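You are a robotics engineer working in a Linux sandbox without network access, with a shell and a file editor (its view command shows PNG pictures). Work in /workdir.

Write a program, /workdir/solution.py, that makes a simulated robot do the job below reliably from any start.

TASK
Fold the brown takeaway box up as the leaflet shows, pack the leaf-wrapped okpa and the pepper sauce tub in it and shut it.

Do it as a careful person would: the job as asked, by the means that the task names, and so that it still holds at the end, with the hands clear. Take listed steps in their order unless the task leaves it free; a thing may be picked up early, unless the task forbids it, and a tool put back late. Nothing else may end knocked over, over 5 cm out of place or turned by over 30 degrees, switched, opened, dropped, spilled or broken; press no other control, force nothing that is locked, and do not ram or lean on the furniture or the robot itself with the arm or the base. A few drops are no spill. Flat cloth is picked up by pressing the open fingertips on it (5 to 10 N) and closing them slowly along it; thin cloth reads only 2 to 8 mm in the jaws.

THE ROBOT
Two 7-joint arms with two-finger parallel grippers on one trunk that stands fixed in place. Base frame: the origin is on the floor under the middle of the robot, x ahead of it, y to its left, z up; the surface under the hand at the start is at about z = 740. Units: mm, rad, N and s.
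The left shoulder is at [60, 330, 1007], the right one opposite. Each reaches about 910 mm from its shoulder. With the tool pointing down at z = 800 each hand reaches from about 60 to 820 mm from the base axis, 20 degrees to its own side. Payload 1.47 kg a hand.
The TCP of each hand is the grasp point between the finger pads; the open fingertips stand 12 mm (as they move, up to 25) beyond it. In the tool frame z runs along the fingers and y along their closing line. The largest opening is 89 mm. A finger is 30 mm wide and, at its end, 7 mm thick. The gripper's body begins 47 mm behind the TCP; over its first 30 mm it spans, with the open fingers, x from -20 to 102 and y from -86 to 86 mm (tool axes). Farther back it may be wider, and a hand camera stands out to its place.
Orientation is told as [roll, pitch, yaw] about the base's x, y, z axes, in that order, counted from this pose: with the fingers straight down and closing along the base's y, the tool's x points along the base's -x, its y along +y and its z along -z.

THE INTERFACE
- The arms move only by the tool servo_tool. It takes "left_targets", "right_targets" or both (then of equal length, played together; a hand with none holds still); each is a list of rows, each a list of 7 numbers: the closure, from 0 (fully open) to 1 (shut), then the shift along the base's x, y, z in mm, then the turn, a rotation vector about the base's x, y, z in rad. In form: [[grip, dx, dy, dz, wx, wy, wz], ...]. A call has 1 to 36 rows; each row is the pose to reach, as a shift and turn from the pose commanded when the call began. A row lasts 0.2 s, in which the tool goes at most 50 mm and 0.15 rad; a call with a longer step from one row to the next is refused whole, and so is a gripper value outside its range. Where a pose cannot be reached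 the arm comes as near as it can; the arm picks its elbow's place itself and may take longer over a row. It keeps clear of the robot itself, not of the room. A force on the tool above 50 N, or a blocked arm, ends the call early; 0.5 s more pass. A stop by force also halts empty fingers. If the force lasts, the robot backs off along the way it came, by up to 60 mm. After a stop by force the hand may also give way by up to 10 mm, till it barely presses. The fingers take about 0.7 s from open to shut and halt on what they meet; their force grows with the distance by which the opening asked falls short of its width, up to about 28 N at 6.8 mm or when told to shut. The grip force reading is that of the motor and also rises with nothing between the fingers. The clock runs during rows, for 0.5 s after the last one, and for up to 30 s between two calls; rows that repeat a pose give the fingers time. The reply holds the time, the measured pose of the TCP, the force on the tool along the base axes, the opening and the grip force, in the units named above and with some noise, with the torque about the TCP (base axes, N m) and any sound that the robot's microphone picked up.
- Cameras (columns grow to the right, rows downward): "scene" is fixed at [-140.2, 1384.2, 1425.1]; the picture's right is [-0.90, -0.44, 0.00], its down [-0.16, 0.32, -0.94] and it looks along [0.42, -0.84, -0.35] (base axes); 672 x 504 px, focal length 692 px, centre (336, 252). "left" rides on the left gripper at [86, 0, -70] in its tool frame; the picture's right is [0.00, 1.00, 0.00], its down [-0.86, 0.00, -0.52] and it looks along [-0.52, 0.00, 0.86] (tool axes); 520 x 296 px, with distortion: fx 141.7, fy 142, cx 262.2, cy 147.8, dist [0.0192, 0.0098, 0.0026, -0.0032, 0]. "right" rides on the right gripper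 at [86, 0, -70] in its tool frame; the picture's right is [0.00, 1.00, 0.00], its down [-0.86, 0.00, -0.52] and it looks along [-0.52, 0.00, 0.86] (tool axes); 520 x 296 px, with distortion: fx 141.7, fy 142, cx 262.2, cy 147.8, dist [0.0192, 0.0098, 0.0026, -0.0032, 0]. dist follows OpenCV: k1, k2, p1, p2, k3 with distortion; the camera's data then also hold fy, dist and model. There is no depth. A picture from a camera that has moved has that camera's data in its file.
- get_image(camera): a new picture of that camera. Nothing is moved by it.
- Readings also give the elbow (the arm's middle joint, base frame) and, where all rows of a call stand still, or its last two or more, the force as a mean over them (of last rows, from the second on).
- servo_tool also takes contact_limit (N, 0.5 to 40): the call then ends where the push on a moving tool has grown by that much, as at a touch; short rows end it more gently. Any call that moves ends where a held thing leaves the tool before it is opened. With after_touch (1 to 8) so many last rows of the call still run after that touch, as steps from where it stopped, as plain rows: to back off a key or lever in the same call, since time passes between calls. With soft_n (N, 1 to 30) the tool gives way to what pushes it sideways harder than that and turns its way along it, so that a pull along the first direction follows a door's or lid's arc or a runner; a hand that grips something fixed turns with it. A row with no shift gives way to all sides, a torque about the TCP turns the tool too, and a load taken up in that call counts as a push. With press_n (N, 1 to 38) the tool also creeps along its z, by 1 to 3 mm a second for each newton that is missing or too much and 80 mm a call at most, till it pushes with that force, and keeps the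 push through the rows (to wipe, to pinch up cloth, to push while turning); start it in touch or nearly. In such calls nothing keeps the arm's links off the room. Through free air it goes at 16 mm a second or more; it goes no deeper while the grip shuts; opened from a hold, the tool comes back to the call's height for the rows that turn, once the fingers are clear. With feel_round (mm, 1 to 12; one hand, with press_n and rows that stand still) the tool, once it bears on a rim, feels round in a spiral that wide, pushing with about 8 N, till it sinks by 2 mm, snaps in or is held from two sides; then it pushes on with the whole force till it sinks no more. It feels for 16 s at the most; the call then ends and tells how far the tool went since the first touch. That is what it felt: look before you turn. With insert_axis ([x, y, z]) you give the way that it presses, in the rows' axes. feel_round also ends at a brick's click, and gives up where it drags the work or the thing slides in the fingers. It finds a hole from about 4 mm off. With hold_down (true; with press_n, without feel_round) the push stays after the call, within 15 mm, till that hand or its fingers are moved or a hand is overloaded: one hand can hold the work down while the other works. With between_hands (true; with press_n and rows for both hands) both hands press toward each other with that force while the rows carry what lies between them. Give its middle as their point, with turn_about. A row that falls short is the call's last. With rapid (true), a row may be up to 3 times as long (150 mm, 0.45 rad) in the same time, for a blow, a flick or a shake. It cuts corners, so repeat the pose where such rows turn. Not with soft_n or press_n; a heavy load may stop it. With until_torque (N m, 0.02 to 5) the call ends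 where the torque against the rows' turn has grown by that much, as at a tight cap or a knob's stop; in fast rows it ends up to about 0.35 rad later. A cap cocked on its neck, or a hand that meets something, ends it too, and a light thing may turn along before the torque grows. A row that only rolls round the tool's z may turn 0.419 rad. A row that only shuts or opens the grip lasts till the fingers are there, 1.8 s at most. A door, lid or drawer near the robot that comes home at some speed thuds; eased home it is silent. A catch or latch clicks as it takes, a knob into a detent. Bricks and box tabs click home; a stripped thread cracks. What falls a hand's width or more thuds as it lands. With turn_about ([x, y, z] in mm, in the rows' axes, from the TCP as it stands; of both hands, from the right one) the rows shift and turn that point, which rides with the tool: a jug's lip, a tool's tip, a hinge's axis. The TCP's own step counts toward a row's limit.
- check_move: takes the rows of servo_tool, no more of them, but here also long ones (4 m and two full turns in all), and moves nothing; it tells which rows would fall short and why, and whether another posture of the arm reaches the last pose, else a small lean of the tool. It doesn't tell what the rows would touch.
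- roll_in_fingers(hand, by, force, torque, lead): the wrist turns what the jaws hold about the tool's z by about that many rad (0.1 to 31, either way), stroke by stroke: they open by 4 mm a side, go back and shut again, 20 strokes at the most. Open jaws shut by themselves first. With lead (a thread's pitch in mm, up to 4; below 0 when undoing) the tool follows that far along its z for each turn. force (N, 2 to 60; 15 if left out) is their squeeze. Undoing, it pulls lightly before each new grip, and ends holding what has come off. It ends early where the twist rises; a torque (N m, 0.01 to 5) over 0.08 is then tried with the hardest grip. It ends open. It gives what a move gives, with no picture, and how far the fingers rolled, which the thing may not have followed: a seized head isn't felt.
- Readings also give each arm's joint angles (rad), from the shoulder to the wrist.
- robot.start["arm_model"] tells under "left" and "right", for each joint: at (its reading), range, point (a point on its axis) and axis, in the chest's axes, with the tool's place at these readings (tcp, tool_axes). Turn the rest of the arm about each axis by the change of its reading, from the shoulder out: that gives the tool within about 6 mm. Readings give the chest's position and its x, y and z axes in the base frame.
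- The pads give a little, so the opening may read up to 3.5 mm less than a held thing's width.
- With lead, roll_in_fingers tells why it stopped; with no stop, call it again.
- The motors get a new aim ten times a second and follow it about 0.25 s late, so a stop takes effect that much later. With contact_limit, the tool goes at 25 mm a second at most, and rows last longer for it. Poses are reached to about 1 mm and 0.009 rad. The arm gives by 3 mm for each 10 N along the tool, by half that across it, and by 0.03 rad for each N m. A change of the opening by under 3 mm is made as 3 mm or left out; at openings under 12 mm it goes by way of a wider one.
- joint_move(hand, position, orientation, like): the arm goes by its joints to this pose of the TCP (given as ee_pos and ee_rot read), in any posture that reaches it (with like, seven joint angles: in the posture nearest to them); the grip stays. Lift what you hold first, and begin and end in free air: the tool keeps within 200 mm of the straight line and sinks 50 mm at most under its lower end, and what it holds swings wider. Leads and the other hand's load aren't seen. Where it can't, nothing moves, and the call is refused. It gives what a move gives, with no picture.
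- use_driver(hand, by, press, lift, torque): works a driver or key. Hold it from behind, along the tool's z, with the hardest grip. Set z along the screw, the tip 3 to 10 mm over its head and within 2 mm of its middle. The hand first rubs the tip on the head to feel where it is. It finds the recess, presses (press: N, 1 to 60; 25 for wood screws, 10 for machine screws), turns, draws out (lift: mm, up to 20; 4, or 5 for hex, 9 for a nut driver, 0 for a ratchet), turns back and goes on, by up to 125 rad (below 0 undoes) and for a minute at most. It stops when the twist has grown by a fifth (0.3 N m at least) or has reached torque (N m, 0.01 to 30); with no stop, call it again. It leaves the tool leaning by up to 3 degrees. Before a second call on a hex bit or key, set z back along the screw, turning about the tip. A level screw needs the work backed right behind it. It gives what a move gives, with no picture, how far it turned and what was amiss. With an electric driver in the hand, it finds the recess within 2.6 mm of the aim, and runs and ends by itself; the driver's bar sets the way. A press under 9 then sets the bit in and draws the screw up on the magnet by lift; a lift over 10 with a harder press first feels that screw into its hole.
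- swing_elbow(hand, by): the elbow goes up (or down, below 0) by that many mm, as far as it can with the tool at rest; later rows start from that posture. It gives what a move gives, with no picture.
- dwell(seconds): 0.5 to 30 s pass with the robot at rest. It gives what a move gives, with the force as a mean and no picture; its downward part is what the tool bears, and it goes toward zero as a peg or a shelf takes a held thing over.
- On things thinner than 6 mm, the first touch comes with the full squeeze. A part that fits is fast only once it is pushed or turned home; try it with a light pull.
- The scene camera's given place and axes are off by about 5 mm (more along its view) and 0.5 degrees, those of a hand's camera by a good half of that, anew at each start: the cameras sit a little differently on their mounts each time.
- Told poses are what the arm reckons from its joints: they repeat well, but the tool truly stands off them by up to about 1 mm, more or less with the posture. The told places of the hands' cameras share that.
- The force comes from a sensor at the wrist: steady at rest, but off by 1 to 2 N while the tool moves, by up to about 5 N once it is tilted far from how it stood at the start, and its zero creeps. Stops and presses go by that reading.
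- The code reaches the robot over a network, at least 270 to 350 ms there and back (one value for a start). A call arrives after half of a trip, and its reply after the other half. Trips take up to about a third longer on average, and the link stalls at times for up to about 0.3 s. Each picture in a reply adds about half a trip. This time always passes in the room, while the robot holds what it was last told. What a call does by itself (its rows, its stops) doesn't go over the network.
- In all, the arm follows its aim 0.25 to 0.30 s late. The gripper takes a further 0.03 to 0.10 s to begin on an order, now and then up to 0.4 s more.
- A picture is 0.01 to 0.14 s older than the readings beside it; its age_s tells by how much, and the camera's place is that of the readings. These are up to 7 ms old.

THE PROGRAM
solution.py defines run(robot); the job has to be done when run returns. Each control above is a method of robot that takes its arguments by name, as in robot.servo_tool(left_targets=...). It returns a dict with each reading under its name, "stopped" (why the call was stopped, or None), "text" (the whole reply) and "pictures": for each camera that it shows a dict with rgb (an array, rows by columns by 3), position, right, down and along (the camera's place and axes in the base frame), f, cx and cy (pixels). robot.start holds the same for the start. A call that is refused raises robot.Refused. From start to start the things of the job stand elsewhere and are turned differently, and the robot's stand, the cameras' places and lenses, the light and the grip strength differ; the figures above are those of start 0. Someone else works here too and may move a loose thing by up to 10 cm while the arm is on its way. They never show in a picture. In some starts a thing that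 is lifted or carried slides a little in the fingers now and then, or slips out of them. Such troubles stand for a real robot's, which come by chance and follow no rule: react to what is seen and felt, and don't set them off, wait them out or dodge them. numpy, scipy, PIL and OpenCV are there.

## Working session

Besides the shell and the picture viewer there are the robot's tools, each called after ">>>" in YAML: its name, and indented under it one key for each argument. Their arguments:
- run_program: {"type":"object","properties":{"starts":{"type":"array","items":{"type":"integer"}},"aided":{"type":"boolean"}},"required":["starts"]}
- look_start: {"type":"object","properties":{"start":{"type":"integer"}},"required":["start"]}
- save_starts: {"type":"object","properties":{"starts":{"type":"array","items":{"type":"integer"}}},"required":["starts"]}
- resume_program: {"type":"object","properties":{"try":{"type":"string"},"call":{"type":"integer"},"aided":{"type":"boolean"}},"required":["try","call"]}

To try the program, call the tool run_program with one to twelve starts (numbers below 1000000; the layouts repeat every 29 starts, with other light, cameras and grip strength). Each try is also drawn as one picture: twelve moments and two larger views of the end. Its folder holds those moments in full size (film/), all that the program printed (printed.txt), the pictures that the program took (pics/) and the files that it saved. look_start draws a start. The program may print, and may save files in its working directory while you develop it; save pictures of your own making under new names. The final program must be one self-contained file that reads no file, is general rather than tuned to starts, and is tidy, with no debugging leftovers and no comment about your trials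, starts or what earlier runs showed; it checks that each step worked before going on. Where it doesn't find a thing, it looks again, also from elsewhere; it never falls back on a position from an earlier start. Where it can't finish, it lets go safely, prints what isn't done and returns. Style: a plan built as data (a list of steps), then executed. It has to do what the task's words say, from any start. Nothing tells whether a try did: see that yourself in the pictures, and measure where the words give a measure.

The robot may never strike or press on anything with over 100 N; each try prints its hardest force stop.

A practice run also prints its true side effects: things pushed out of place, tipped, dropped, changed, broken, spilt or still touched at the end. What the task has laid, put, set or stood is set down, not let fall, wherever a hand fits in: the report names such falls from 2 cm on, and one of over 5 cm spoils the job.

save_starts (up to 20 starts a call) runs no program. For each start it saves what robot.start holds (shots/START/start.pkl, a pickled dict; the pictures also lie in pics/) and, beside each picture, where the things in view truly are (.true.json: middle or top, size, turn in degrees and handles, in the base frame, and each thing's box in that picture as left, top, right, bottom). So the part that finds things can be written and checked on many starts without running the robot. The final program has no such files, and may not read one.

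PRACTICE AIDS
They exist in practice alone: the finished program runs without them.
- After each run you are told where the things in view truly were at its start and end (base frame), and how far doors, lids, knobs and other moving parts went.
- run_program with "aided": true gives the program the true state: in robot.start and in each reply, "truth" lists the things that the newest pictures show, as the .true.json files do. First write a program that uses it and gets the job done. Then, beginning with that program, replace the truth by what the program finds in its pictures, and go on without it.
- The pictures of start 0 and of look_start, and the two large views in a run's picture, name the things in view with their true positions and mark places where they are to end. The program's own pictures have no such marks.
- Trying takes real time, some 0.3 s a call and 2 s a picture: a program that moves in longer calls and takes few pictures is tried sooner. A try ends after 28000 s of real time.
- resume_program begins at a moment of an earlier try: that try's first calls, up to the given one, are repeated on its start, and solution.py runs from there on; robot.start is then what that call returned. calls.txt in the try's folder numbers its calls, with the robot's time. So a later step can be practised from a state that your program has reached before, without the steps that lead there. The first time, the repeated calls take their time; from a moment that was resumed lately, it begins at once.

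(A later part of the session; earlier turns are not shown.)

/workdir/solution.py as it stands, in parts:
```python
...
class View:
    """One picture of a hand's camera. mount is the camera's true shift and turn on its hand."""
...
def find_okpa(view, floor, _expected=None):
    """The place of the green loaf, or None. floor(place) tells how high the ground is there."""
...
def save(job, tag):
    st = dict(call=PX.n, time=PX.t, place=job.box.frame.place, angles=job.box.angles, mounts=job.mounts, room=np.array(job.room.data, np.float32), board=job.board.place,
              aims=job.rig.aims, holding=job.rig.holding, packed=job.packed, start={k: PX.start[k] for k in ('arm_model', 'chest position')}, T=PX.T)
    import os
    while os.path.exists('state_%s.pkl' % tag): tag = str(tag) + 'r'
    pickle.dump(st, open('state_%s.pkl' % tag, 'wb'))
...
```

```bash
cd /workdir && cp src/*.py bak068/
grep -n "food\|FAILED" runs/071_start134/log.txt | head -12 | cut -c1-140; ls runs/071_start134/pics/*.png | tail -30 | xargs -n1 basename | tr '\n' ' '; echo; grep -n -B9 -A2 "FAILED the box has" runs/071_start127/log.txt | sed -E "s/ j\[[^]]*\]//" | cut -c1-130 | head -30
```

```text
94:   FAILED the box is not where it should be
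99:   FAILED the box is not where it should be
136:   FAILED the box is not where it should be
141:   FAILED the box is not where it should be
181:   FAILED the box is not where it should be
186:   FAILED the box is not where it should be
399:   food okpa [ 485.2 -197.6   27.8] ([486.0, -198.0, 765.0], 28.0, 1)
402:   food okpa [ 482.3 -199.6   27.5] ([486.0, -198.0, 765.0], 28.0, 1)
404:   food okpa None ([486.0, -198.0, 765.0], 28.0, 1)
405:   FAILED the okpa has moved
416:   food okpa [ 485.2 -197.4   28. ] ([486.0, -198.0, 765.0], 28.0, 1)
419:   food okpa [ 482.9 -198.8   28.8] ([486.0, -198.0, 765.0], 28.0, 1)
371_left.png 372_right.png 376_left.png 399_left.png 402_left.png 410_left.png 415_right.png 418_right.png 421_right.png 425_left.png 430_right.png 433_right.png 435_right.png 439_left.png 444_right.png 447_right.png 450_right.png 454_left.png 459_right.png 462_right.png 464_right.png 468_left.png 473_right.png 476_right.png 479_right.png 483_left.png 488_right.png 491_right.png 493_right.png 497_left.png 
434-413 s r:-164,203,62.5 g66
435-414 s r:-164,204,9.4 g66 ROOM-9 stopped in row 20 (right hand): the force on the tool changed by as much as was asked; the com
436-415 s r:-164,203,13.9 g66 ROOM-5
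437-416 s r:-164,203,14.6 g52 G17.6 ROOM-3 TUB=-164,203,25,y18,t0
438-417 s r:-164,203,76.5 g52 G17.3 TUB=-163,203,87,y18,t0
439-418 s r:-29,-1,76.4 g52 G18.1 TUB=-30,-1,87,y18,t0
440-   fit r err 0.7,-0.8,-0.2 share 0.66 doubt 0.7 
441-   fit r err 0.7,-0.8,-0.2 share 0.66 doubt 0.7 
442-   fit r err 37.8,-2.8,-0.3 share 0.74 doubt 1.7 
443:   FAILED the box has moved
444-420 s r:-29,-1,76.6 g52 G17.3
445-421 s r:-164,203,76.8 g52 G17.6 TUB=-164,203,87,y18,t0
--
464-   food sauce tub [293.6 -30.4   0. ] ([291.0, -32.0, 764.0], 113.0, 0)
465-438 s r:-164,200,61.9 g66
466-439 s r:-163,199,9.2 g66 ROOM-8 stopped in row 20 (right hand): the force on the tool changed by as much as was asked; the com
467-440 s r:-164,200,14.6 g66 ROOM-3
468-441 s r:-164,200,14.4 g52 G16.8 ROOM-4 TUB=-164,200,25,y18,t0
469-442 s r:-164,200,77.3 g52 G16.9 TUB=-165,200,88,y18,t0
470-443 s r:-32,-0,76.6 g52 G17.2 TUB=-32,0,87,y18,t0
471-   fit r err 0.4,-1.3,-0.2 share 0.64 doubt 0.9 
472-   fit r err 35.3,-2.9,-0.2 share 0.76 doubt 1.6 
473:   FAILED the box has moved
474-445 s r:-32,-0,76.6 g52 G16.5
475-446 s r:-163,199,76.2 g52 G16.2 TUB=-164,199,87,y18,t0
```

```bash
cd /workdir && cat src/p3b_things.py
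```

```text
BOARD_TOP, FOOD_HEIGHT, FOOD_WIDTH, OKPA_LENGTH = 9.0, 31.0, 53.0, 115.0


def grid(first, second):
    return np.array(list(product(first, second)), float)


def find_board(views, box):
    """The serving board: a brown square on the right, beside the box."""
    taken = np.zeros(MAP_SHAPE, np.uint8)
    cv2.fillPoly(taken, [cv2.convexHull(((box.placed()[:, :2] - MAP_CORNER)[:, ::-1] / CELL).astype(np.int32))], 1)
    taken[:, int((200 - MAP_CORNER[1]) / CELL):] = 1
    brown, seen = (sum(view.from_above(image(view), TABLE + BOARD_TOP) for view in views) for image in (
        lambda view: np.where(view.tint > CARD_TINT / 2, 1, -1), lambda view: view.valid))
    shape = np.zeros((70, 70), np.uint8)
    shape[14:57, 13:58] = 1
    cells, weights = patch_with_ring(shape, 7)
    frame, score = best_place(brown / np.maximum(seen, 1) * (1 - taken), (cells - 35) * CELL, weights, range(0, 90, 3))
    return frame if score > 1000 else None


def find_leaflet(views):
    """The middle of the leaflet's lower edge: a long step from the table to white paper."""
    slopes = np.zeros((2, *MAP_SHAPE), np.float32)
    for view in views:
        grey = np.abs(view.tint) < 0.45 * CARD_TINT
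        seen = cv2.erode(view.from_above(grey), np.ones((3, 3))) > 0.99
        light = np.log(cv2.GaussianBlur(view.from_above(view.light), (0, 0), 1) + 1)
        slopes += np.array(np.gradient(light)) * seen / (np.hypot(*np.gradient(light)) + 0.03)
    along = np.arange(-330, 331, CELL)
    weights = np.where(np.abs(along) <= 210, 1, -1.7)
    frame, score = best_place(lambda heading: np.tensordot(cs(heading), slopes, 1).astype(np.float32),
                              np.c_[0 * along, along], weights, range(-45, 46))
    return frame if score > 40 else None


def loaf_points():
    """Points on the okpa's skin: rounded rings, one above the other."""
    circle = cs(np.arange(0, 360, 10)).T
    ring = np.sign(circle) * np.abs(circle) ** 0.55 * [OKPA_LENGTH / 2, FOOD_WIDTH / 2]
    levels = ((3, 0.85), (10, 0.98), (16, 1), (24, 0.95), (FOOD_HEIGHT, 0.75))
    return np.vstack([np.c_[ring * scale, np.full(len(ring), w)] for w, scale in levels])


def find_okpa(view, floor, _expected=None):
    """The place of the green loaf, or None. floor(place) tells how high the ground is there."""
    mask = (0.4 * view.tint - view.redness > 0.06) * (view.redness < 0.06) * view.valid
    mask = cv2.morphologyEx(mask.astype(np.uint8), cv2.MORPH_OPEN, np.ones((3, 3)))
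    mask = cv2.morphologyEx(mask, cv2.MORPH_CLOSE, np.ones((9, 9)))
    ways = cs(np.arange(0, 360, 10))
    contours = cv2.findContours(mask, cv2.RETR_EXTERNAL, cv2.CHAIN_APPROX_NONE)[0]
    for contour in sorted(contours, key=cv2.contourArea, reverse=True)[:3]:
        rim = view.on_plane(contour[:, 0], TABLE + FOOD_HEIGHT)[:, :2].astype(np.float32)
        centre, size, heading = cv2.minAreaRect(rim)
        rough = Frame(*centre, heading + 90 * (size[1] > size[0]))
        skin, extent = loaf_points() + floor(rough) * Z, (contour[:, 0] @ ways).max(axis=0) + 0.5
        fit = least_squares(lambda place: (view.project(Frame(*place).point(skin)) @ ways).max(axis=0) - extent,
                            rough.place, loss='soft_l1', max_nfev=20)
        area = cv2.contourArea(cv2.convexHull(view.project(Frame(*fit.x).point(skin)).astype(np.float32)))
        if np.abs(fit.fun).mean() < 0.07 * np.sqrt(area) and cv2.contourArea(contour) > max(150, 0.65 * area):
            return Frame(*fit.x)
    return None


def find_tub(view, floor, expected=None):
    """The place of the tub, or None: a round white lid of the right size. Less will do where it is expected."""
    cell, top = 1.5, TABLE + (CARD + BOARD_TOP) / 2 + FOOD_HEIGHT
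    points = np.dstack([*np.indices((300, 300)) - 150, np.zeros((300, 300))]) * cell + view.on_plane([view.centre], top)
    pixels = view.project(points)
    white = cv2.GaussianBlur(sample(np.log(view.light) - np.abs(view.tint), pixels), (0, 0), 1)
    slopes = np.array(np.gradient(white)) * sample(view.valid, pixels) / (np.hypot(*np.gradient(white)) + 0.02)
    offsets = (np.indices((51, 51)) - 25) * cell
    radius = np.maximum(np.hypot(*offsets), 1)
    ring = np.exp(-((radius - FOOD_WIDTH / 2) / 1.5) ** 2)
    score = sum(cv2.filter2D(slope, -1, -way * ring / ring.sum()) for slope, way in zip(slopes, offsets / radius))
    disc = radius < FOOD_WIDTH / 2 - 4
    score *= cv2.filter2D(sample(np.abs(view.tint), pixels), -1, disc / disc.sum()) < 0.2
    if expected is not None:
        score += 0.2 * (np.linalg.norm(expected.local(points)[..., :2], axis=2) < 15)
    if score.max() < 0.62:
        return None
    pixel = pixels[np.unravel_index(score.argmax(), score.shape)]
    rough = Frame(*view.on_plane([pixel], top)[0, :2], 0)
    return Frame(*view.on_plane([pixel], TABLE + floor(rough) + FOOD_HEIGHT)[0, :2], 0)


# squeeze is the first opening to ask of the jaws and grip the range of their force: the okpa is soft.
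# lift is how high the fingertips carry it: the okpa may hang by one end.
Food = namedtuple('Food', 'name length squeeze grip lift find')
OKPA = Food('okpa', OKPA_LENGTH, 46.7, (8, 10), 104, find_okpa)
TUB = Food('sauce tub', FOOD_WIDTH, 49.0, (9, 22), 76, find_tub)


def board_points(board):
    """Points on the board and on the food that it carries."""
    top = grid(np.linspace(-90, 90, 19), np.linspace(-90, 90, 19))
    return board.point(np.c_[top, BOARD_TOP + FOOD_HEIGHT * (np.abs(top).max(axis=1) < 75)])


def leaflet_points(leaflet):
    """Points on the leaflet, which leans back, and on its stand."""
    sheet = grid(np.linspace(0, 1, 30), np.linspace(-210, 210, 43))[:, [0, 1, 0]]
    return leaflet.point(np.vstack([sheet * [153, 1, 265], sheet * [195, 1, 0]]))


def cloth_points(views):
    """Points over whatever is yellow."""
    cloth = sum(view.from_above((view.tint > 0.55) & (view.redness > 0.04) & (view.redness < 0.25)) for view in views)
    cloth = cv2.morphologyEx((cloth > 0.5).astype(np.uint8), cv2.MORPH_OPEN, np.ones((7, 7)))
    cloth = np.argwhere(cloth[::4, ::4]) * 4 * CELL + MAP_CORNER
    return np.vstack([np.c_[cloth, np.full(len(cloth), TABLE + w)] for w in (0, 30, 60, 90)])
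```

```bash
cd /workdir && cat src/p4_job.py
```

```text
# ---------------------------------------------------------------- the workplace
ROOMY = 15.0                            # clearance beyond which one way is as good as another


class Job:
    """The robot, and what it knows of the box and of the things round it."""

    def __init__(self, robot):
        self.rig = Rig(robot)
        self.mounts = {hand: np.zeros(6) for hand in HANDS}
        self.box = self.board = self.leaflet = None
        self.room = cKDTree([[2000, 0, 0]])
        self.packed = {}                # the foods in the tray, and their u
        self.surveyed, self.overviews = False, 0

    # ---- moving through free air

    def clearance(self, poses, floor=-np.inf):
        """The least spare reach and room of hands at these pairs of poses; it stops at floor."""
        least = ROOMY
        for pair in poses:
            shapes = []
            for hand, pose in pair.items():
                arm = self.rig.arms[hand]
                joints = arm.solve(pose)
                if joints is None:
                    return -np.inf
                shapes.append(arm.balls(joints, pose[6]))
                least = min(least, arm.spare_reach(pose), 70 * arm.spare_turn(joints), gap_to(self.room, shapes[-1]))
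            if len(shapes) == 2:
                least = min(least, gap_between(*shapes))
            if least <= floor:
                break
        return least

    def is_free(self, hand, stops):
        """Whether the arm can swing through these joint angles."""
        other, opening = self.rig.balls(OTHER[hand]), self.rig.aims[hand][6]
        card = cKDTree(self.box.placed()) if self.box else self.room
        gaps = []
        for first, second in pairwise([self.rig.joints(hand), *stops]):
            for joints in np.linspace(first, second, int(np.abs(second - first).max() / 0.1) + 2):
                balls = self.rig.arms[hand].balls(joints, opening)
                gaps.append([gap_between(balls, other), gap_to(self.room, balls), gap_to(card, balls),
                             (balls[:-5, 2] - balls[:-5, 3]).min() - TABLE, balls[:, 1].min() - ELBOW_LIMIT + 40])
        at_ends = np.min([gaps[0], gaps[-1]], axis=0).clip(max=40)
        return (np.min(gaps, axis=0) > at_ends - 0.4 * np.abs(at_ends) - 1).all()

    def routes(self, hand, pose):
        """Lists of joint angles that lead to the pose: straight, then over the top."""
        arm, joints = self.rig.arms[hand], self.rig.joints(hand)

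        def above(end, height, near):
            stops = (arm.solve(shifted(end, rise * Z), near) for rise in np.arange(TABLE + height - end[2], 0, -40))
            return next((stop for stop in stops if stop is not None), near)

        for height, near in ((260, None), (360, None), (260, joints), (360, joints)):
            goal, parked = arm.solve(pose, near), arm.solve(PARKED[hand])
            if goal is not None:
                up, down = above(self.rig.pose(hand), height, joints), above(pose, height, goal)
                yield from ([*vias, goal] for vias in ([], [up], [down], [up, down], [up, parked, down]))

    def travel(self, hand, pose):
        self.make_room(hand, [pose])
        for attempt in range(2):
            for stops in self.routes(hand, pose):
                if self.is_free(hand, stops):
                    for stop in stops:
                        self.rig.swing(hand, stop)
                    if abs(self.rig.aims[hand][6] - pose[6]) > 3:
                        self.rig.go({hand: pose}, wait=3)
                    return
            if attempt == 0 and OTHER[hand] not in self.rig.holding and pose is not PARKED[hand]:
                self.park(OTHER[hand])
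        raise Failed(f'there is no free way for the {hand} arm')

    def park(self, hand):
        if np.linalg.norm(self.rig.aims[hand][:3] - PARKED[hand][:3]) > 30:
            self.travel(hand, PARKED[hand])

    def make_room(self, hand, poses):
        """Park the other arm if it is idle and near to where this one is going."""
        other, arm = OTHER[hand], self.rig.arms[hand]
        if other in self.rig.holding or poses[0] is PARKED[hand]:
            return
        for pose in poses:
            joints = arm.solve(pose)
            if joints is not None and gap_between(arm.balls(joints, pose[6]), self.rig.balls(other)) < ROOMY:
                self.park(other)

    def let_go(self):
        """Open whatever pinches the box and take both hands off it."""
        for hand in sorted(HANDS, key=lambda hand: hand in self.rig.holding):
            self.rig.settle(hand)
            if self.rig.reading[f'{hand}_finger_force'] > 3 and self.rig.pose(hand)[6] > 1.5:
                self.rig.grip(hand, min(OPEN, self.rig.pose(hand)[6] + 14))
            if hand in self.rig.holding or self.rig.aims[hand][2] < TABLE + 100:
                self.rig.withdraw(hand)

    # ---- looking

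    def view(self, hand):
        picture = self.rig.robot.get_image(camera=hand)['pictures'][hand]
        return View(picture, hand, self.mounts[hand], self.rig.balls(OTHER[hand]))

    def fit(self, views, unknown=(), least=0.75):
        """Measure the box's place, and the unknown creases whatever their angle, in these views.

        At least this share of its outline has to be found where the fit puts it.
        """
        views = [view.without(board_points(self.board)) for view in views]
        box, best = self.box, None
        for attempt in range(3):
            if attempt:
                box = search_box(views, box if attempt == 1 else self.box, anywhere=attempt > 1)
            box = guess_angles(views, box, unknown)
            slack = {name: 8 if name in unknown else 2 for name, angle in box.angles.items() if angle}
            box, share, doubt = fit_box(views, box, slack)
            if share > least and doubt < 2:
                best, least = box, share
            if best and least > 0.75:
                break
        if best is None:
            raise Failed('the box is not where it should be')
        self.box = best

    def look(self, *hands):
        """Measure the box's place from where the hands are, though they may see little of it."""
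        expected = self.box.frame
        self.fit([self.view(hand) for hand in hands], least=0.5)
        if expected.distance_to(self.box.frame) > 30:
            raise Failed('the box has moved')

    def outlook(self, hand, yaw, u=0, w=170):
        """A pose from which the hand's camera looks down on the box, or as near to it as it gets."""
        for nearer in range(0, 300, 25):
            pose = self.box.frame.pose(*np.array([u, 0]) + 15 * cs(yaw), w, yaw, gap=OPEN)
            way = (self.rig.arms[hand].shoulder - pose[:3]) * [1, 1, 0]
            pose = shifted(pose, nearer * way / np.linalg.norm(way))
            if self.clearance([{hand: pose}]) >= ROOMY:
                return pose
        return None

    def views_from(self, hand, yaws, u=0, w=170):
        """Views of the box, one after the other, with the hand turned to those yaws that it can take."""
        poses = [pose for pose in (self.outlook(hand, yaw, u, w) for yaw in yaws) if pose is not None]
        if not poses:
            raise Failed(f'the {hand} camera cannot get over the box')
        for pose in poses:
            if gap_between(np.array([[*pose[:3], 120]]), self.rig.balls(OTHER[hand])) < 0:
                self.park(OTHER[hand])
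            self.travel(hand, pose)
            yield self.view(hand)

    def inspect(self, unknown=(), u=0):
        """Measure the box from above, with more views till they suffice."""
        views = []
        for view in islice(self.views_from('left', (180, 90, 0, -90), u), 3):
            views.append(view)
            try:
                return self.fit(views, unknown)
            except Failed:
                continue
        self.fit(views, unknown, least=0.6)

    def floor(self, place):
        """How high the ground is at this place."""
        return BOARD_TOP if np.abs(self.board.local(place.origin)).max() < 90 else CARD

    def seek(self, food):
        """Look for a piece of food over the board, then on the way to the box, and then round the board."""
        board, box = self.board.origin, self.box.frame.origin
        for spot in (board, (board + box) / 2, box, board - 100 * X, board + 100 * X, board - 120 * Y):
            for yaw in (-90, 0):
                pose = WORLD.pose(*spot[:2], 190, yaw, gap=OPEN)
                if self.clearance([{'right': pose}]) > 0:
                    self.travel('right', pose)
                    place = food.find(self.view('right'), self.floor)
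                    if place is not None:
                        return place
        raise Failed(f'the {food.name} is not to be seen')

    def note_packed(self, food, place):
        """Whether food at this place lies in the tray and leaves its other half free."""
        ends = self.box.frame.local(place.point(np.outer([-1, 1], X) * (food.length - FOOD_WIDTH) / 2))
        if (np.abs(ends[:, :2]) < np.array([END, SIDE]) - FOOD_WIDTH / 2 + 3).all() and abs(ends[:, 0].mean()) > 22:
            self.packed[food.name] = ends[:, 0].mean()
        return food.name in self.packed

    def check_packed(self, food):
        view = next(self.views_from('right', (0, -90, 90, 180)))
        self.fit([view], least=0.5)
        place = food.find(view, self.floor)
        if place is not None:
            self.note_packed(food, place)

    def overview(self):
        """Pictures of the whole table from high up, each time from somewhat other places."""
        views, aside = [], 35 * cs(110 * self.overviews) * (self.overviews > 0)
        self.overviews += 1
        for hand, *place, yaw in (('right', 380, -150, 0), ('right', 420, -100, -90),
                                  ('left', 400, 260, 5), ('left', 430, 440, 30)):
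            self.travel(hand, WORLD.pose(*place + aside, 280, yaw, gap=OPEN))
            views.append(self.view(hand))
        return views

    def find_again(self, unknown):
        try:
            self.inspect(unknown)
        except Failed:
            self.fit(self.overview(), unknown)

    def survey(self):
        """Find the blank and the things round it, and learn how the cameras sit on the hands."""
        views = self.overview()
        self.box = fit_box(views, search_box(views, Box(WORLD), anywhere=True))[0]
        self.board, leaflet = find_board(views, self.box), find_leaflet(views)
        if self.board is None or leaflet is None:
            raise Failed('the board or the leaflet is not to be seen')
        self.leaflet = cKDTree(leaflet_points(leaflet))
        self.room = cKDTree(np.vstack([board_points(self.board), self.leaflet.data, cloth_points(views)]))
        for hand in ('right', 'left'):
            views = list(islice(self.views_from(hand, SIGN[hand] * np.array([0, 90, 180, 270, 45, 135]), 20, 130), 3))
            self.box, share, _ = fit_box(views, search_box(views[-1:], self.box), calibrate=True)
            if share < 0.82:
                self.mounts[hand][:] = 0
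                raise Failed('the blank does not lie still')
        self.surveyed = True
```

```bash
cd /workdir && cat src/p6_lid.py
```

```text
class TipTray:
    """Pinch a side wall and tip the tray about the back crease, through these tilts."""

    def __init__(self, hand, side, yaw, tilts):
        self.hand, self.side, self.yaw, self.tilts = hand, side, yaw, tilts

    def pinch(self, tilt):
        camera_on_top = self.yaw == 180
        return Pinch(self.hand, self.side, self.yaw, tilt, tilt - max(self.tilts) * (0.5 if camera_on_top else 0.3), 25)

    def poses(self, frame):
        return [{self.hand: drawn_back(self.pinch(tilt).pose(frame, 22, 44), back)}
                for tilt, back in (*product(self.tilts, [0]), (self.tilts[0], 110), (self.tilts[-1], 60))]

    def run(self, job):
        self.pinch(self.tilts[0]).take(job, 22)
        for first, last in pairwise(self.tilts):
            path = [self.pinch(tilt).pose(job.box.frame, 22.5) for tilt in np.linspace(first, last, 24)]
            job.rig.go({self.hand: path}, wait=2)
            if last > 80:
                job.rig.dwell(9)
                job.box = job.box.with_angles({'back wall': self.tilts[-1]})
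        job.box = job.box.with_angles({'base': self.tilts[-1]})
        self.pinch(self.tilts[-1]).release(job)
        job.inspect(['base', 'back wall'], 100)


def tray_tips(*tilts):
    return lambda job: [TipTray(hand, side, yaw, (job.box.angles['base'], *tilts))
                        for hand, side, yaw in product(HANDS, HANDS, (0, 180))]


def lid_folds(name, u, yaws, hold):
    """The ways to fold a flap of the lid, which has to lie on the table for it."""
    def ways(job):
        if job.box.angles['base'] < job.box.angles['back wall'] / 2:
            return tray_tips(job.box.angles['back wall'])(job)
        return [FoldFlap(name, 'left', yaw, u, hold) for yaw in yaws]
    return ways


class Pack:
    """Pick up a piece of food and set it down in the tray, at u along its middle."""

    LOW, HIGH = 62, 125

    def __init__(self, food, u, yaw):
        self.food, self.u, self.hand, self.yaw = food, u, 'right', yaw

    def over_berth(self, frame, w):
        return frame.pose(self.u, 0, w, self.yaw, gap=self.food.squeeze)

    def poses(self, frame):
        return [{self.hand: self.over_berth(frame, w)} for w in (10, self.HIGH)]

    def grasp(self, job, place):
        """The pose low over the food from which the wrist has the shortest turn to the berth."""
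        arm, goal = job.rig.arms[self.hand], self.over_berth(job.box.frame, self.LOW)
        turns = [0, 180] if self.food is OKPA else goal[3] - place.heading + np.array([0, 45, -45, 90, -90])
        roll = arm.solve(goal)[6]

        def clearance(pose, _):
            ends = [arm.solve(shifted(pose, rise * Z)) for rise in (-50, self.HIGH - self.LOW)]
            if any(joints is None or abs(joints[6] - roll) > 2.4 for joints in ends):
                return -np.inf
            return min(gap_to(job.leaflet, arm.balls(joints, pose[6])) for joints in ends)

        poses = [place.pose(0, 0, self.LOW, turn, gap=66) for turn in turns]
        return best_of(sorted(poses, key=lambda pose: abs(wrap(pose[3] - goal[3]))), clearance)

    def reach_for(self, job, place):
        """Come down astride the food, looking on the way, till the fingertips are just over the ground."""
        rig, hand = job.rig, self.hand
        pose = self.grasp(job, place)
        job.travel(hand, shifted(pose, (self.HIGH - self.LOW) * Z))
        for _ in range(2):
            place, before = self.food.find(job.view(hand), job.floor, place), place
            if place is None or np.linalg.norm(place.origin - before.origin) > 20:
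                raise Failed(f'the {self.food.name} has moved')
            pose[:4] += [*place.origin - before.origin, wrap(2 * (place.heading - before.heading)) / 2]
            rig.go({hand: pose}, step=20, wait=2)
        rig.go({hand: shifted(pose, -self.LOW * Z)}, step=3, contact_limit=3)
        ground = rig.pose(hand)[2] - TABLE
        if ground > BOARD_TOP + 5:
            raise Failed(f'something is in the way beside the {self.food.name}')
        rig.go({hand: shifted(pose, (ground + 5 - self.LOW) * Z)}, wait=1)

    def squeeze(self, job):
        """Shut the jaws, and anew with another opening till the force is within the food's range."""
        gap, (least, most) = self.food.squeeze, self.food.grip
        for _ in range(4):
            job.rig.grip(self.hand, 58, gap + 5, gap)
            force = job.rig.reading[f'{self.hand}_finger_force']
            if least < force < most or not self.holds(job):
                break
            gap += np.clip((force - (least + most) / 2) / 2.3, -1.5, 2)

    def holds(self, job):
        return job.rig.aims[self.hand][6] + 0.6 < job.rig.pose(self.hand)[6] < 60

    def carry(self, job, pose):
        """Take the food over the walls to this place."""
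        here = job.rig.aims[self.hand]
        for end in (here, opened(pose, here[6])):
            if self.holds(job):
                job.rig.go({self.hand: shifted(end, (TABLE + self.food.lift - end[2]) * Z)}, step=20, turn=5, wait=1)
        if not self.holds(job):
            raise Failed(f'the {self.food.name} is not in the fingers')

    def lower(self, job):
        """Go down till the food lies flat; if it stands on one end, go down aslant. Gives whether it does."""
        rig, hand = job.rig, self.hand
        for aslant in (0, 0.4, -0.4):
            here = rig.aims[hand]
            way = aslant * tool_axes(here)[:, 0] - Z
            rig.go({hand: shifted(here, (here[2] - TABLE - 2) * way)}, step=3, contact_limit=5)
            if rig.pose(hand)[2] < TABLE + BOARD_TOP + 13:
                return True
            rig.go({hand: shifted(rig.aims[hand], -3 * way)}, wait=2)
        return False

    def release(self, job):
        job.rig.grip(self.hand, 61)
        job.rig.withdraw(self.hand, self.HIGH)

    def deliver(self, job):
        """Bring what the jaws hold into the tray, or else back to where it lay."""
        origin = job.rig.aims[self.hand]
        try:
            self.carry(job, self.over_berth(job.box.frame, 0))
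            job.look(self.hand)
            self.carry(job, self.over_berth(job.box.frame, 0))
            if not self.lower(job):
                raise Failed(f'the {self.food.name} does not go down into the box')
        except Failed:
            self.carry(job, origin)
            self.lower(job)
            self.release(job)
            raise
        self.release(job)

    def run(self, job):
        job.make_room(self.hand, [self.over_berth(job.box.frame, self.HIGH)])
        place = job.seek(self.food)
        if not job.note_packed(self.food, place):
            self.reach_for(job, place)
            self.squeeze(job)
            self.deliver(job)
            job.check_packed(self.food)


def packings(food, yaws):
    """The ways to pack this food: at the back of the tray, or at its front if the back is taken."""
    return lambda job: [Pack(food, -30 if sum(job.packed.values()) > 0 else 30, yaw) for yaw in yaws]


def on_lid(back, lid, along, off=0):
    """The point (u, w) this far along the lid and off it to the inside, with back wall and lid at these angles."""
    return [END, CARD / 2] + WALL * cs(back) + along * cs(back + lid) + off * cs(back + lid + 90)


class ShutLid:
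    """The left hand brings the lid over; the right one keeps the box from sliding and tucks the flap in."""

    def pushing(self, frame, back, lid, along, lean, gap):
        u, w = on_lid(back, lid, along, -4) + gap / 2 * cs(-lean)
        return frame.pose(u, 0, w, 90, (lean, 0), gap)

    def astride(self, frame, lid):
        """One finger on the lid and the other behind the back wall."""
        first, second = on_lid(90, lid, 72, -2), np.array([END + 2, 40])
        (u, w), (along, up) = (first + second) / 2, second - first
        return frame.pose(u, 0, w, 90, (-np.degrees(np.arctan2(up, along)), 0), np.hypot(along, up))

    def in_front(self, frame, u, w):
        u, w = [u, w] - 15 * cs(25)
        return frame.pose(u, 0, w, 0, (-25, 0), 50)

    def tucking(self, frame, lid, flap, along, push):
        u, w = on_lid(90, lid, LID) + along * cs(90 + lid + flap) + CARD / 2 * cs(lid + flap)
        return self.in_front(frame, u + push, w)

    def behind(self, frame):
        return frame.pose(275, 0, 100, 90, (55, 0))

    def poses(self, frame):
        return [{'left': self.behind(frame), 'right': self.in_front(frame, -110, 120)},
                {'left': self.pushing(frame, 90, 30, 72, 40, 30), 'right': self.in_front(frame, -79, 42)},
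                {'left': self.astride(frame, 78), 'right': self.tucking(frame, 77, 104, 18, 4)},
                {'left': self.astride(frame, 93), 'right': self.in_front(frame, -150, 130)}]

    def run(self, job):
        rig = job.rig
        job.travel('left', self.behind(job.box.frame))
        job.travel('right', self.in_front(job.box.frame, -110, 120))
        job.look('right', 'left')
        frame = job.box.frame
        rig.holding.update(HANDS)
        rig.go({'right': [self.in_front(frame, u, w) for u, w in ((-90, 80), (-90, 42), (-79, 42))]}, step=15)
        rig.go({'left': [self.behind(frame)] + [self.pushing(frame, *stage) for stage in (
            (40, 2, 100, 55, 0), (50, 8, 85, 55, 0), (65, 10, 72, 50, 0), (80, 12, 72, 45, 0), (88, 18, 72, 40, 0),
            (90, 30, 72, 40, 30), (90, 45, 72, 38, 70))]}, step=10, turn=4, wait=1)
        rig.go({'left': self.astride(frame, 58)}, step=5, turn=4, wait=2)
        rig.go({'right': [self.in_front(frame, -105, w) for w in (50, 85)]}, step=15)
        rig.go({'left': self.astride(frame, 66)}, step=5, turn=4, wait=2)
        rig.go({'right': [self.tucking(frame, 66, flap, 22, push)
                          for flap, push in ((74, -4), (85, 0), (95, 2), (104, 4))]}, step=3, wait=2)
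        rig.go({'right': [self.tucking(frame, lid, 104, 18, 4) for lid in (70, 74, 77)],
                'left': [self.astride(frame, lid + 1) for lid in (70, 74, 77)]}, step=2, wait=2)
        rig.go({'right': [self.in_front(frame, -85, 80), self.in_front(frame, -150, 130)]}, step=10, wait=1)
        rig.go({'left': [self.astride(frame, lid) for lid in (82, 86, 90, 93)]}, step=2, wait=2)
        rig.dwell(9)
        rig.go({'left': drawn_back(rig.aims['left'], 15)}, step=3)
        rig.withdraw('left')
        rig.holding.clear()
        job.box = job.box.with_angles({'back wall': 88, 'lid': 92, 'flap': 87})
        job.inspect(['lid'], 130)
```

View /workdir/runs/071_start134/pics/421_right.png

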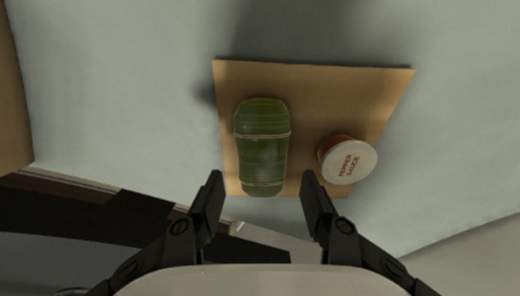

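```bash
cd /workdir && sed -n 1,110p src/p3_vis.py; cat runs/071_start134/pics/421_right.json | head -40; ls *.py
```

```text
# ---------------------------------------------------------------- seeing
CARD_TINT = 0.22                        # how much browner than the table the card looks
CELL, MAP_CORNER, MAP_SHAPE = 4.0, np.array([100.0, -560.0]), (230, 350)


def sample(image, pixels):
    pixels = np.asarray(pixels, np.float32)
    return cv2.remap(image, pixels[..., 0], pixels[..., 1], cv2.INTER_LINEAR, borderValue=0)


class View:
    """One picture of a hand's camera. mount is the camera's true shift and turn on its hand."""

    def __init__(self, picture, hand, mount, arm_balls):
        self.hand, self.mount = hand, mount
        self.told_place = np.asarray(picture['position'], float)
        self.told_axes = np.array([picture[key] for key in ('right', 'down', 'along')], float)
        self.focal = np.array([picture['f'], picture.get('fy', picture['f'])])
        self.centre = np.array([picture['cx'], picture['cy']]) - 0.5
        self.dist = np.asarray(picture.get('dist', np.zeros(5)), float)
        rgb = cv2.GaussianBlur(picture['rgb'].astype(np.float32), (0, 0), 0.6) + 1
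        self.light = rgb.mean(axis=2)
        self.valid = self.unblocked(arm_balls).astype(np.float32)
        grey = (self.valid > 0) & (np.abs(rgb[..., 0] - rgb[..., 2]) < 0.2 * self.light)
        if grey.any():
            rgb /= np.median(rgb[grey] / self.light[grey, None], axis=0)
        red, green, blue = np.moveaxis(rgb, 2, 0)
        self.brown = red - blue
        self.tint = (red - blue) / (red + blue)
        self.redness = (red - green) / (red + green)
        self.card = (self.tint > CARD_TINT / 2) & (self.redness > 0.02)

    def unblocked(self, balls):
        """The pixels that show neither the camera's own hand nor the other arm."""
        rows, columns = self.light.shape
        blocked = self.light < 0.3 * np.median(self.light[:rows // 2])
        blocked = cv2.morphologyEx(blocked.astype(np.uint8), cv2.MORPH_OPEN, np.ones((3, 3)))
        blocked[int(0.78 * rows):] = 1
        rays = self.rays(np.mgrid[:rows:4, :columns:4][::-1].reshape(2, -1).T + 1.5)
        offsets = balls[:, :3] - self.camera()[0]
        along = rays @ offsets.T
        hit = ((along > 0) & ((offsets ** 2).sum(axis=1) - along ** 2 < (balls[:, 3] + 6) ** 2)).any(axis=1)
        blocked |= cv2.resize(hit.reshape(-1, len(range(0, columns, 4))).astype(np.uint8), (columns, rows))
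        return cv2.dilate(blocked, np.ones((7, 7))) == 0

    def without(self, points):
        """The same view with the region of these points blocked."""
        view = copy(self)
        view.valid = cv2.fillPoly(self.valid.copy(), [cv2.convexHull(self.project(points).astype(np.int32))], 0)
        return view

    def camera(self, mount=None):
        mount = self.mount if mount is None else mount
        return self.told_place + mount[:3] @ self.told_axes, rot(mount[3:], 1) @ self.told_axes

    def project(self, points, mount=None):
        place, axes = self.camera(mount)
        local = (points - place) @ axes.T
        depth = np.maximum(local[..., 2], np.hypot(local[..., 0], local[..., 1]) / 2.4 + 1e-6)
        x, y = local[..., 0] / depth, local[..., 1] / depth
        k1, k2, p1, p2, k3 = self.dist
        r = x * x + y * y
        gain = 1 + r * (k1 + r * (k2 + r * k3))
        bent = [x * gain + 2 * p1 * x * y + p2 * (r + 2 * x * x), y * gain + p1 * (r + 2 * y * y) + 2 * p2 * x * y]
        return np.stack(bent, axis=-1) * self.focal + self.centre

    def rays(self, pixels):
        flat = cv2.undistortPoints(((pixels - self.centre) / self.focal)[:, None], np.eye(3), self.dist)[:, 0]
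        rays = np.c_[flat, np.ones(len(flat))] @ self.camera()[1]
        return rays / np.linalg.norm(rays, axis=1, keepdims=True)

    def on_plane(self, pixels, z):
        place, rays = self.camera()[0], self.rays(np.asarray(pixels, float))
        return place + rays * ((z - place[2]) / np.minimum(rays[:, 2:], -0.05))

    def from_above(self, image, z=TABLE):
        """The image's unblocked part laid on the map of the table."""
        cells = np.moveaxis(np.indices(MAP_SHAPE), 0, -1) * CELL + MAP_CORNER
        pixels = self.project(np.dstack([cells, np.full(MAP_SHAPE, z)]))
        return sample(image.astype(np.float32) * self.valid, pixels)

    def silhouette(self, box):
        mask = np.zeros(self.light.shape, np.uint8)
        for w in (0, CARD):
            pixels = np.round(self.project(box.placed(EDGE_POINT + w * Z)) * 8).astype(np.int32)
            for number in range(len(PANELS)):
                cv2.fillPoly(mask, [pixels[EDGE_PANEL == number]], 1, shift=3)
        return mask.astype(np.float32)

    def agreement(self, box):
        """Card-coloured less other pixels inside the box's silhouette."""
        return float((self.silhouette(box) * self.valid * (2 * self.card - 1)).sum())

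    def outline(self, box, reach):
        """Seek the card's edge within reach pixels of the box's silhouette.

        Gives the points of the blank that were found, their panels, their pixels, the outward
        normals there, and how many points were in view.
        """
        low, high = (self.project(box.placed(EDGE_POINT + w * Z)) for w in (0, CARD))
        way = self.project(box.placed(EDGE_POINT + EDGE_WAY)) - low
        normal = way[:, ::-1] * [1, -1] / np.maximum(np.linalg.norm(way, axis=1, keepdims=True), 1e-6)
        points = np.r_[EDGE_POINT, EDGE_POINT]
        panels, normal = np.r_[EDGE_PANEL, EDGE_PANEL], np.r_[normal, -normal]
        low, high = np.r_[low, low], np.r_[high, high]
        upper = ((high - low) * normal).sum(axis=1) > 0
        points, pixels = points + np.outer(upper, CARD * Z), np.where(upper[:, None], high, low)

        def across(image, steps):
            return sample(image, pixels[:, None] + np.asarray(steps)[:, None] * normal[:, None])
{"position": [557.5, -159.5, 892.0], "right": [0.4661, -0.8847, 0.0041], "down": [-0.7606, -0.3984, 0.5126], "along": [-0.4519, -0.2421, -0.8585], "f": 141.7, "cx": 262.2, "cy": 147.8, "fy": 142.0, "dist": [0.0192, 0.0098, 0.0026, -0.0032, 0], "model": "radial", "age_s": 0.039}build.py
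dev.py
e.py
e_close_ok.py
ed.py
kin.py
lay.py
lib0.py
mock.py
mock_extra.py
mont.py
rect.py
solution.py
steps.py
t.py
t10.py
t2.py
t3.py
t4.py
t5.py
t6.py
t7.py
t8.py
t9.py
x1.py
x2.py
x3.py
x4.py
xlib.py
```

```bash
cd /workdir && cat > t11.py <<'EOF'
import json, sys, numpy as np, cv2
from PIL import Image
import solution as S
def load(path):
    d = json.load(open(path[:-4]+'.json')); d['rgb'] = np.array(Image.open(path).convert('RGB'))
    return S.View(d, 'right', np.zeros(6), np.array([[5000.,0,0,1]]))
out=[]
for n in (415,418,421,435):
    p=f'runs/071_start134/pics/{n}_right.png'
    v=load(p)
    rgb=np.array(Image.open(p).convert('RGB'))
    m=(0.4 * v.tint - v.redness > 0.06) * (v.redness < 0.06) * v.valid
    g=np.clip((0.4 * v.tint - v.redness)*1000,0,255).astype(np.uint8)
    out.append(np.hstack([rgb, np.dstack([m*255, v.valid*100, m*0]).astype(np.uint8), np.dstack([g]*3)]))
    print(n, S.find_okpa(v, lambda p: 9))
Image.fromarray(np.vstack(out)).save('/tmp/o.png')
EOF
python3 t11.py
```

```text
415 <solution.Frame object at 0x7f7abfa1a9e0>
418 <solution.Frame object at 0x7f7abfa1a970>
421 None
435 None
```

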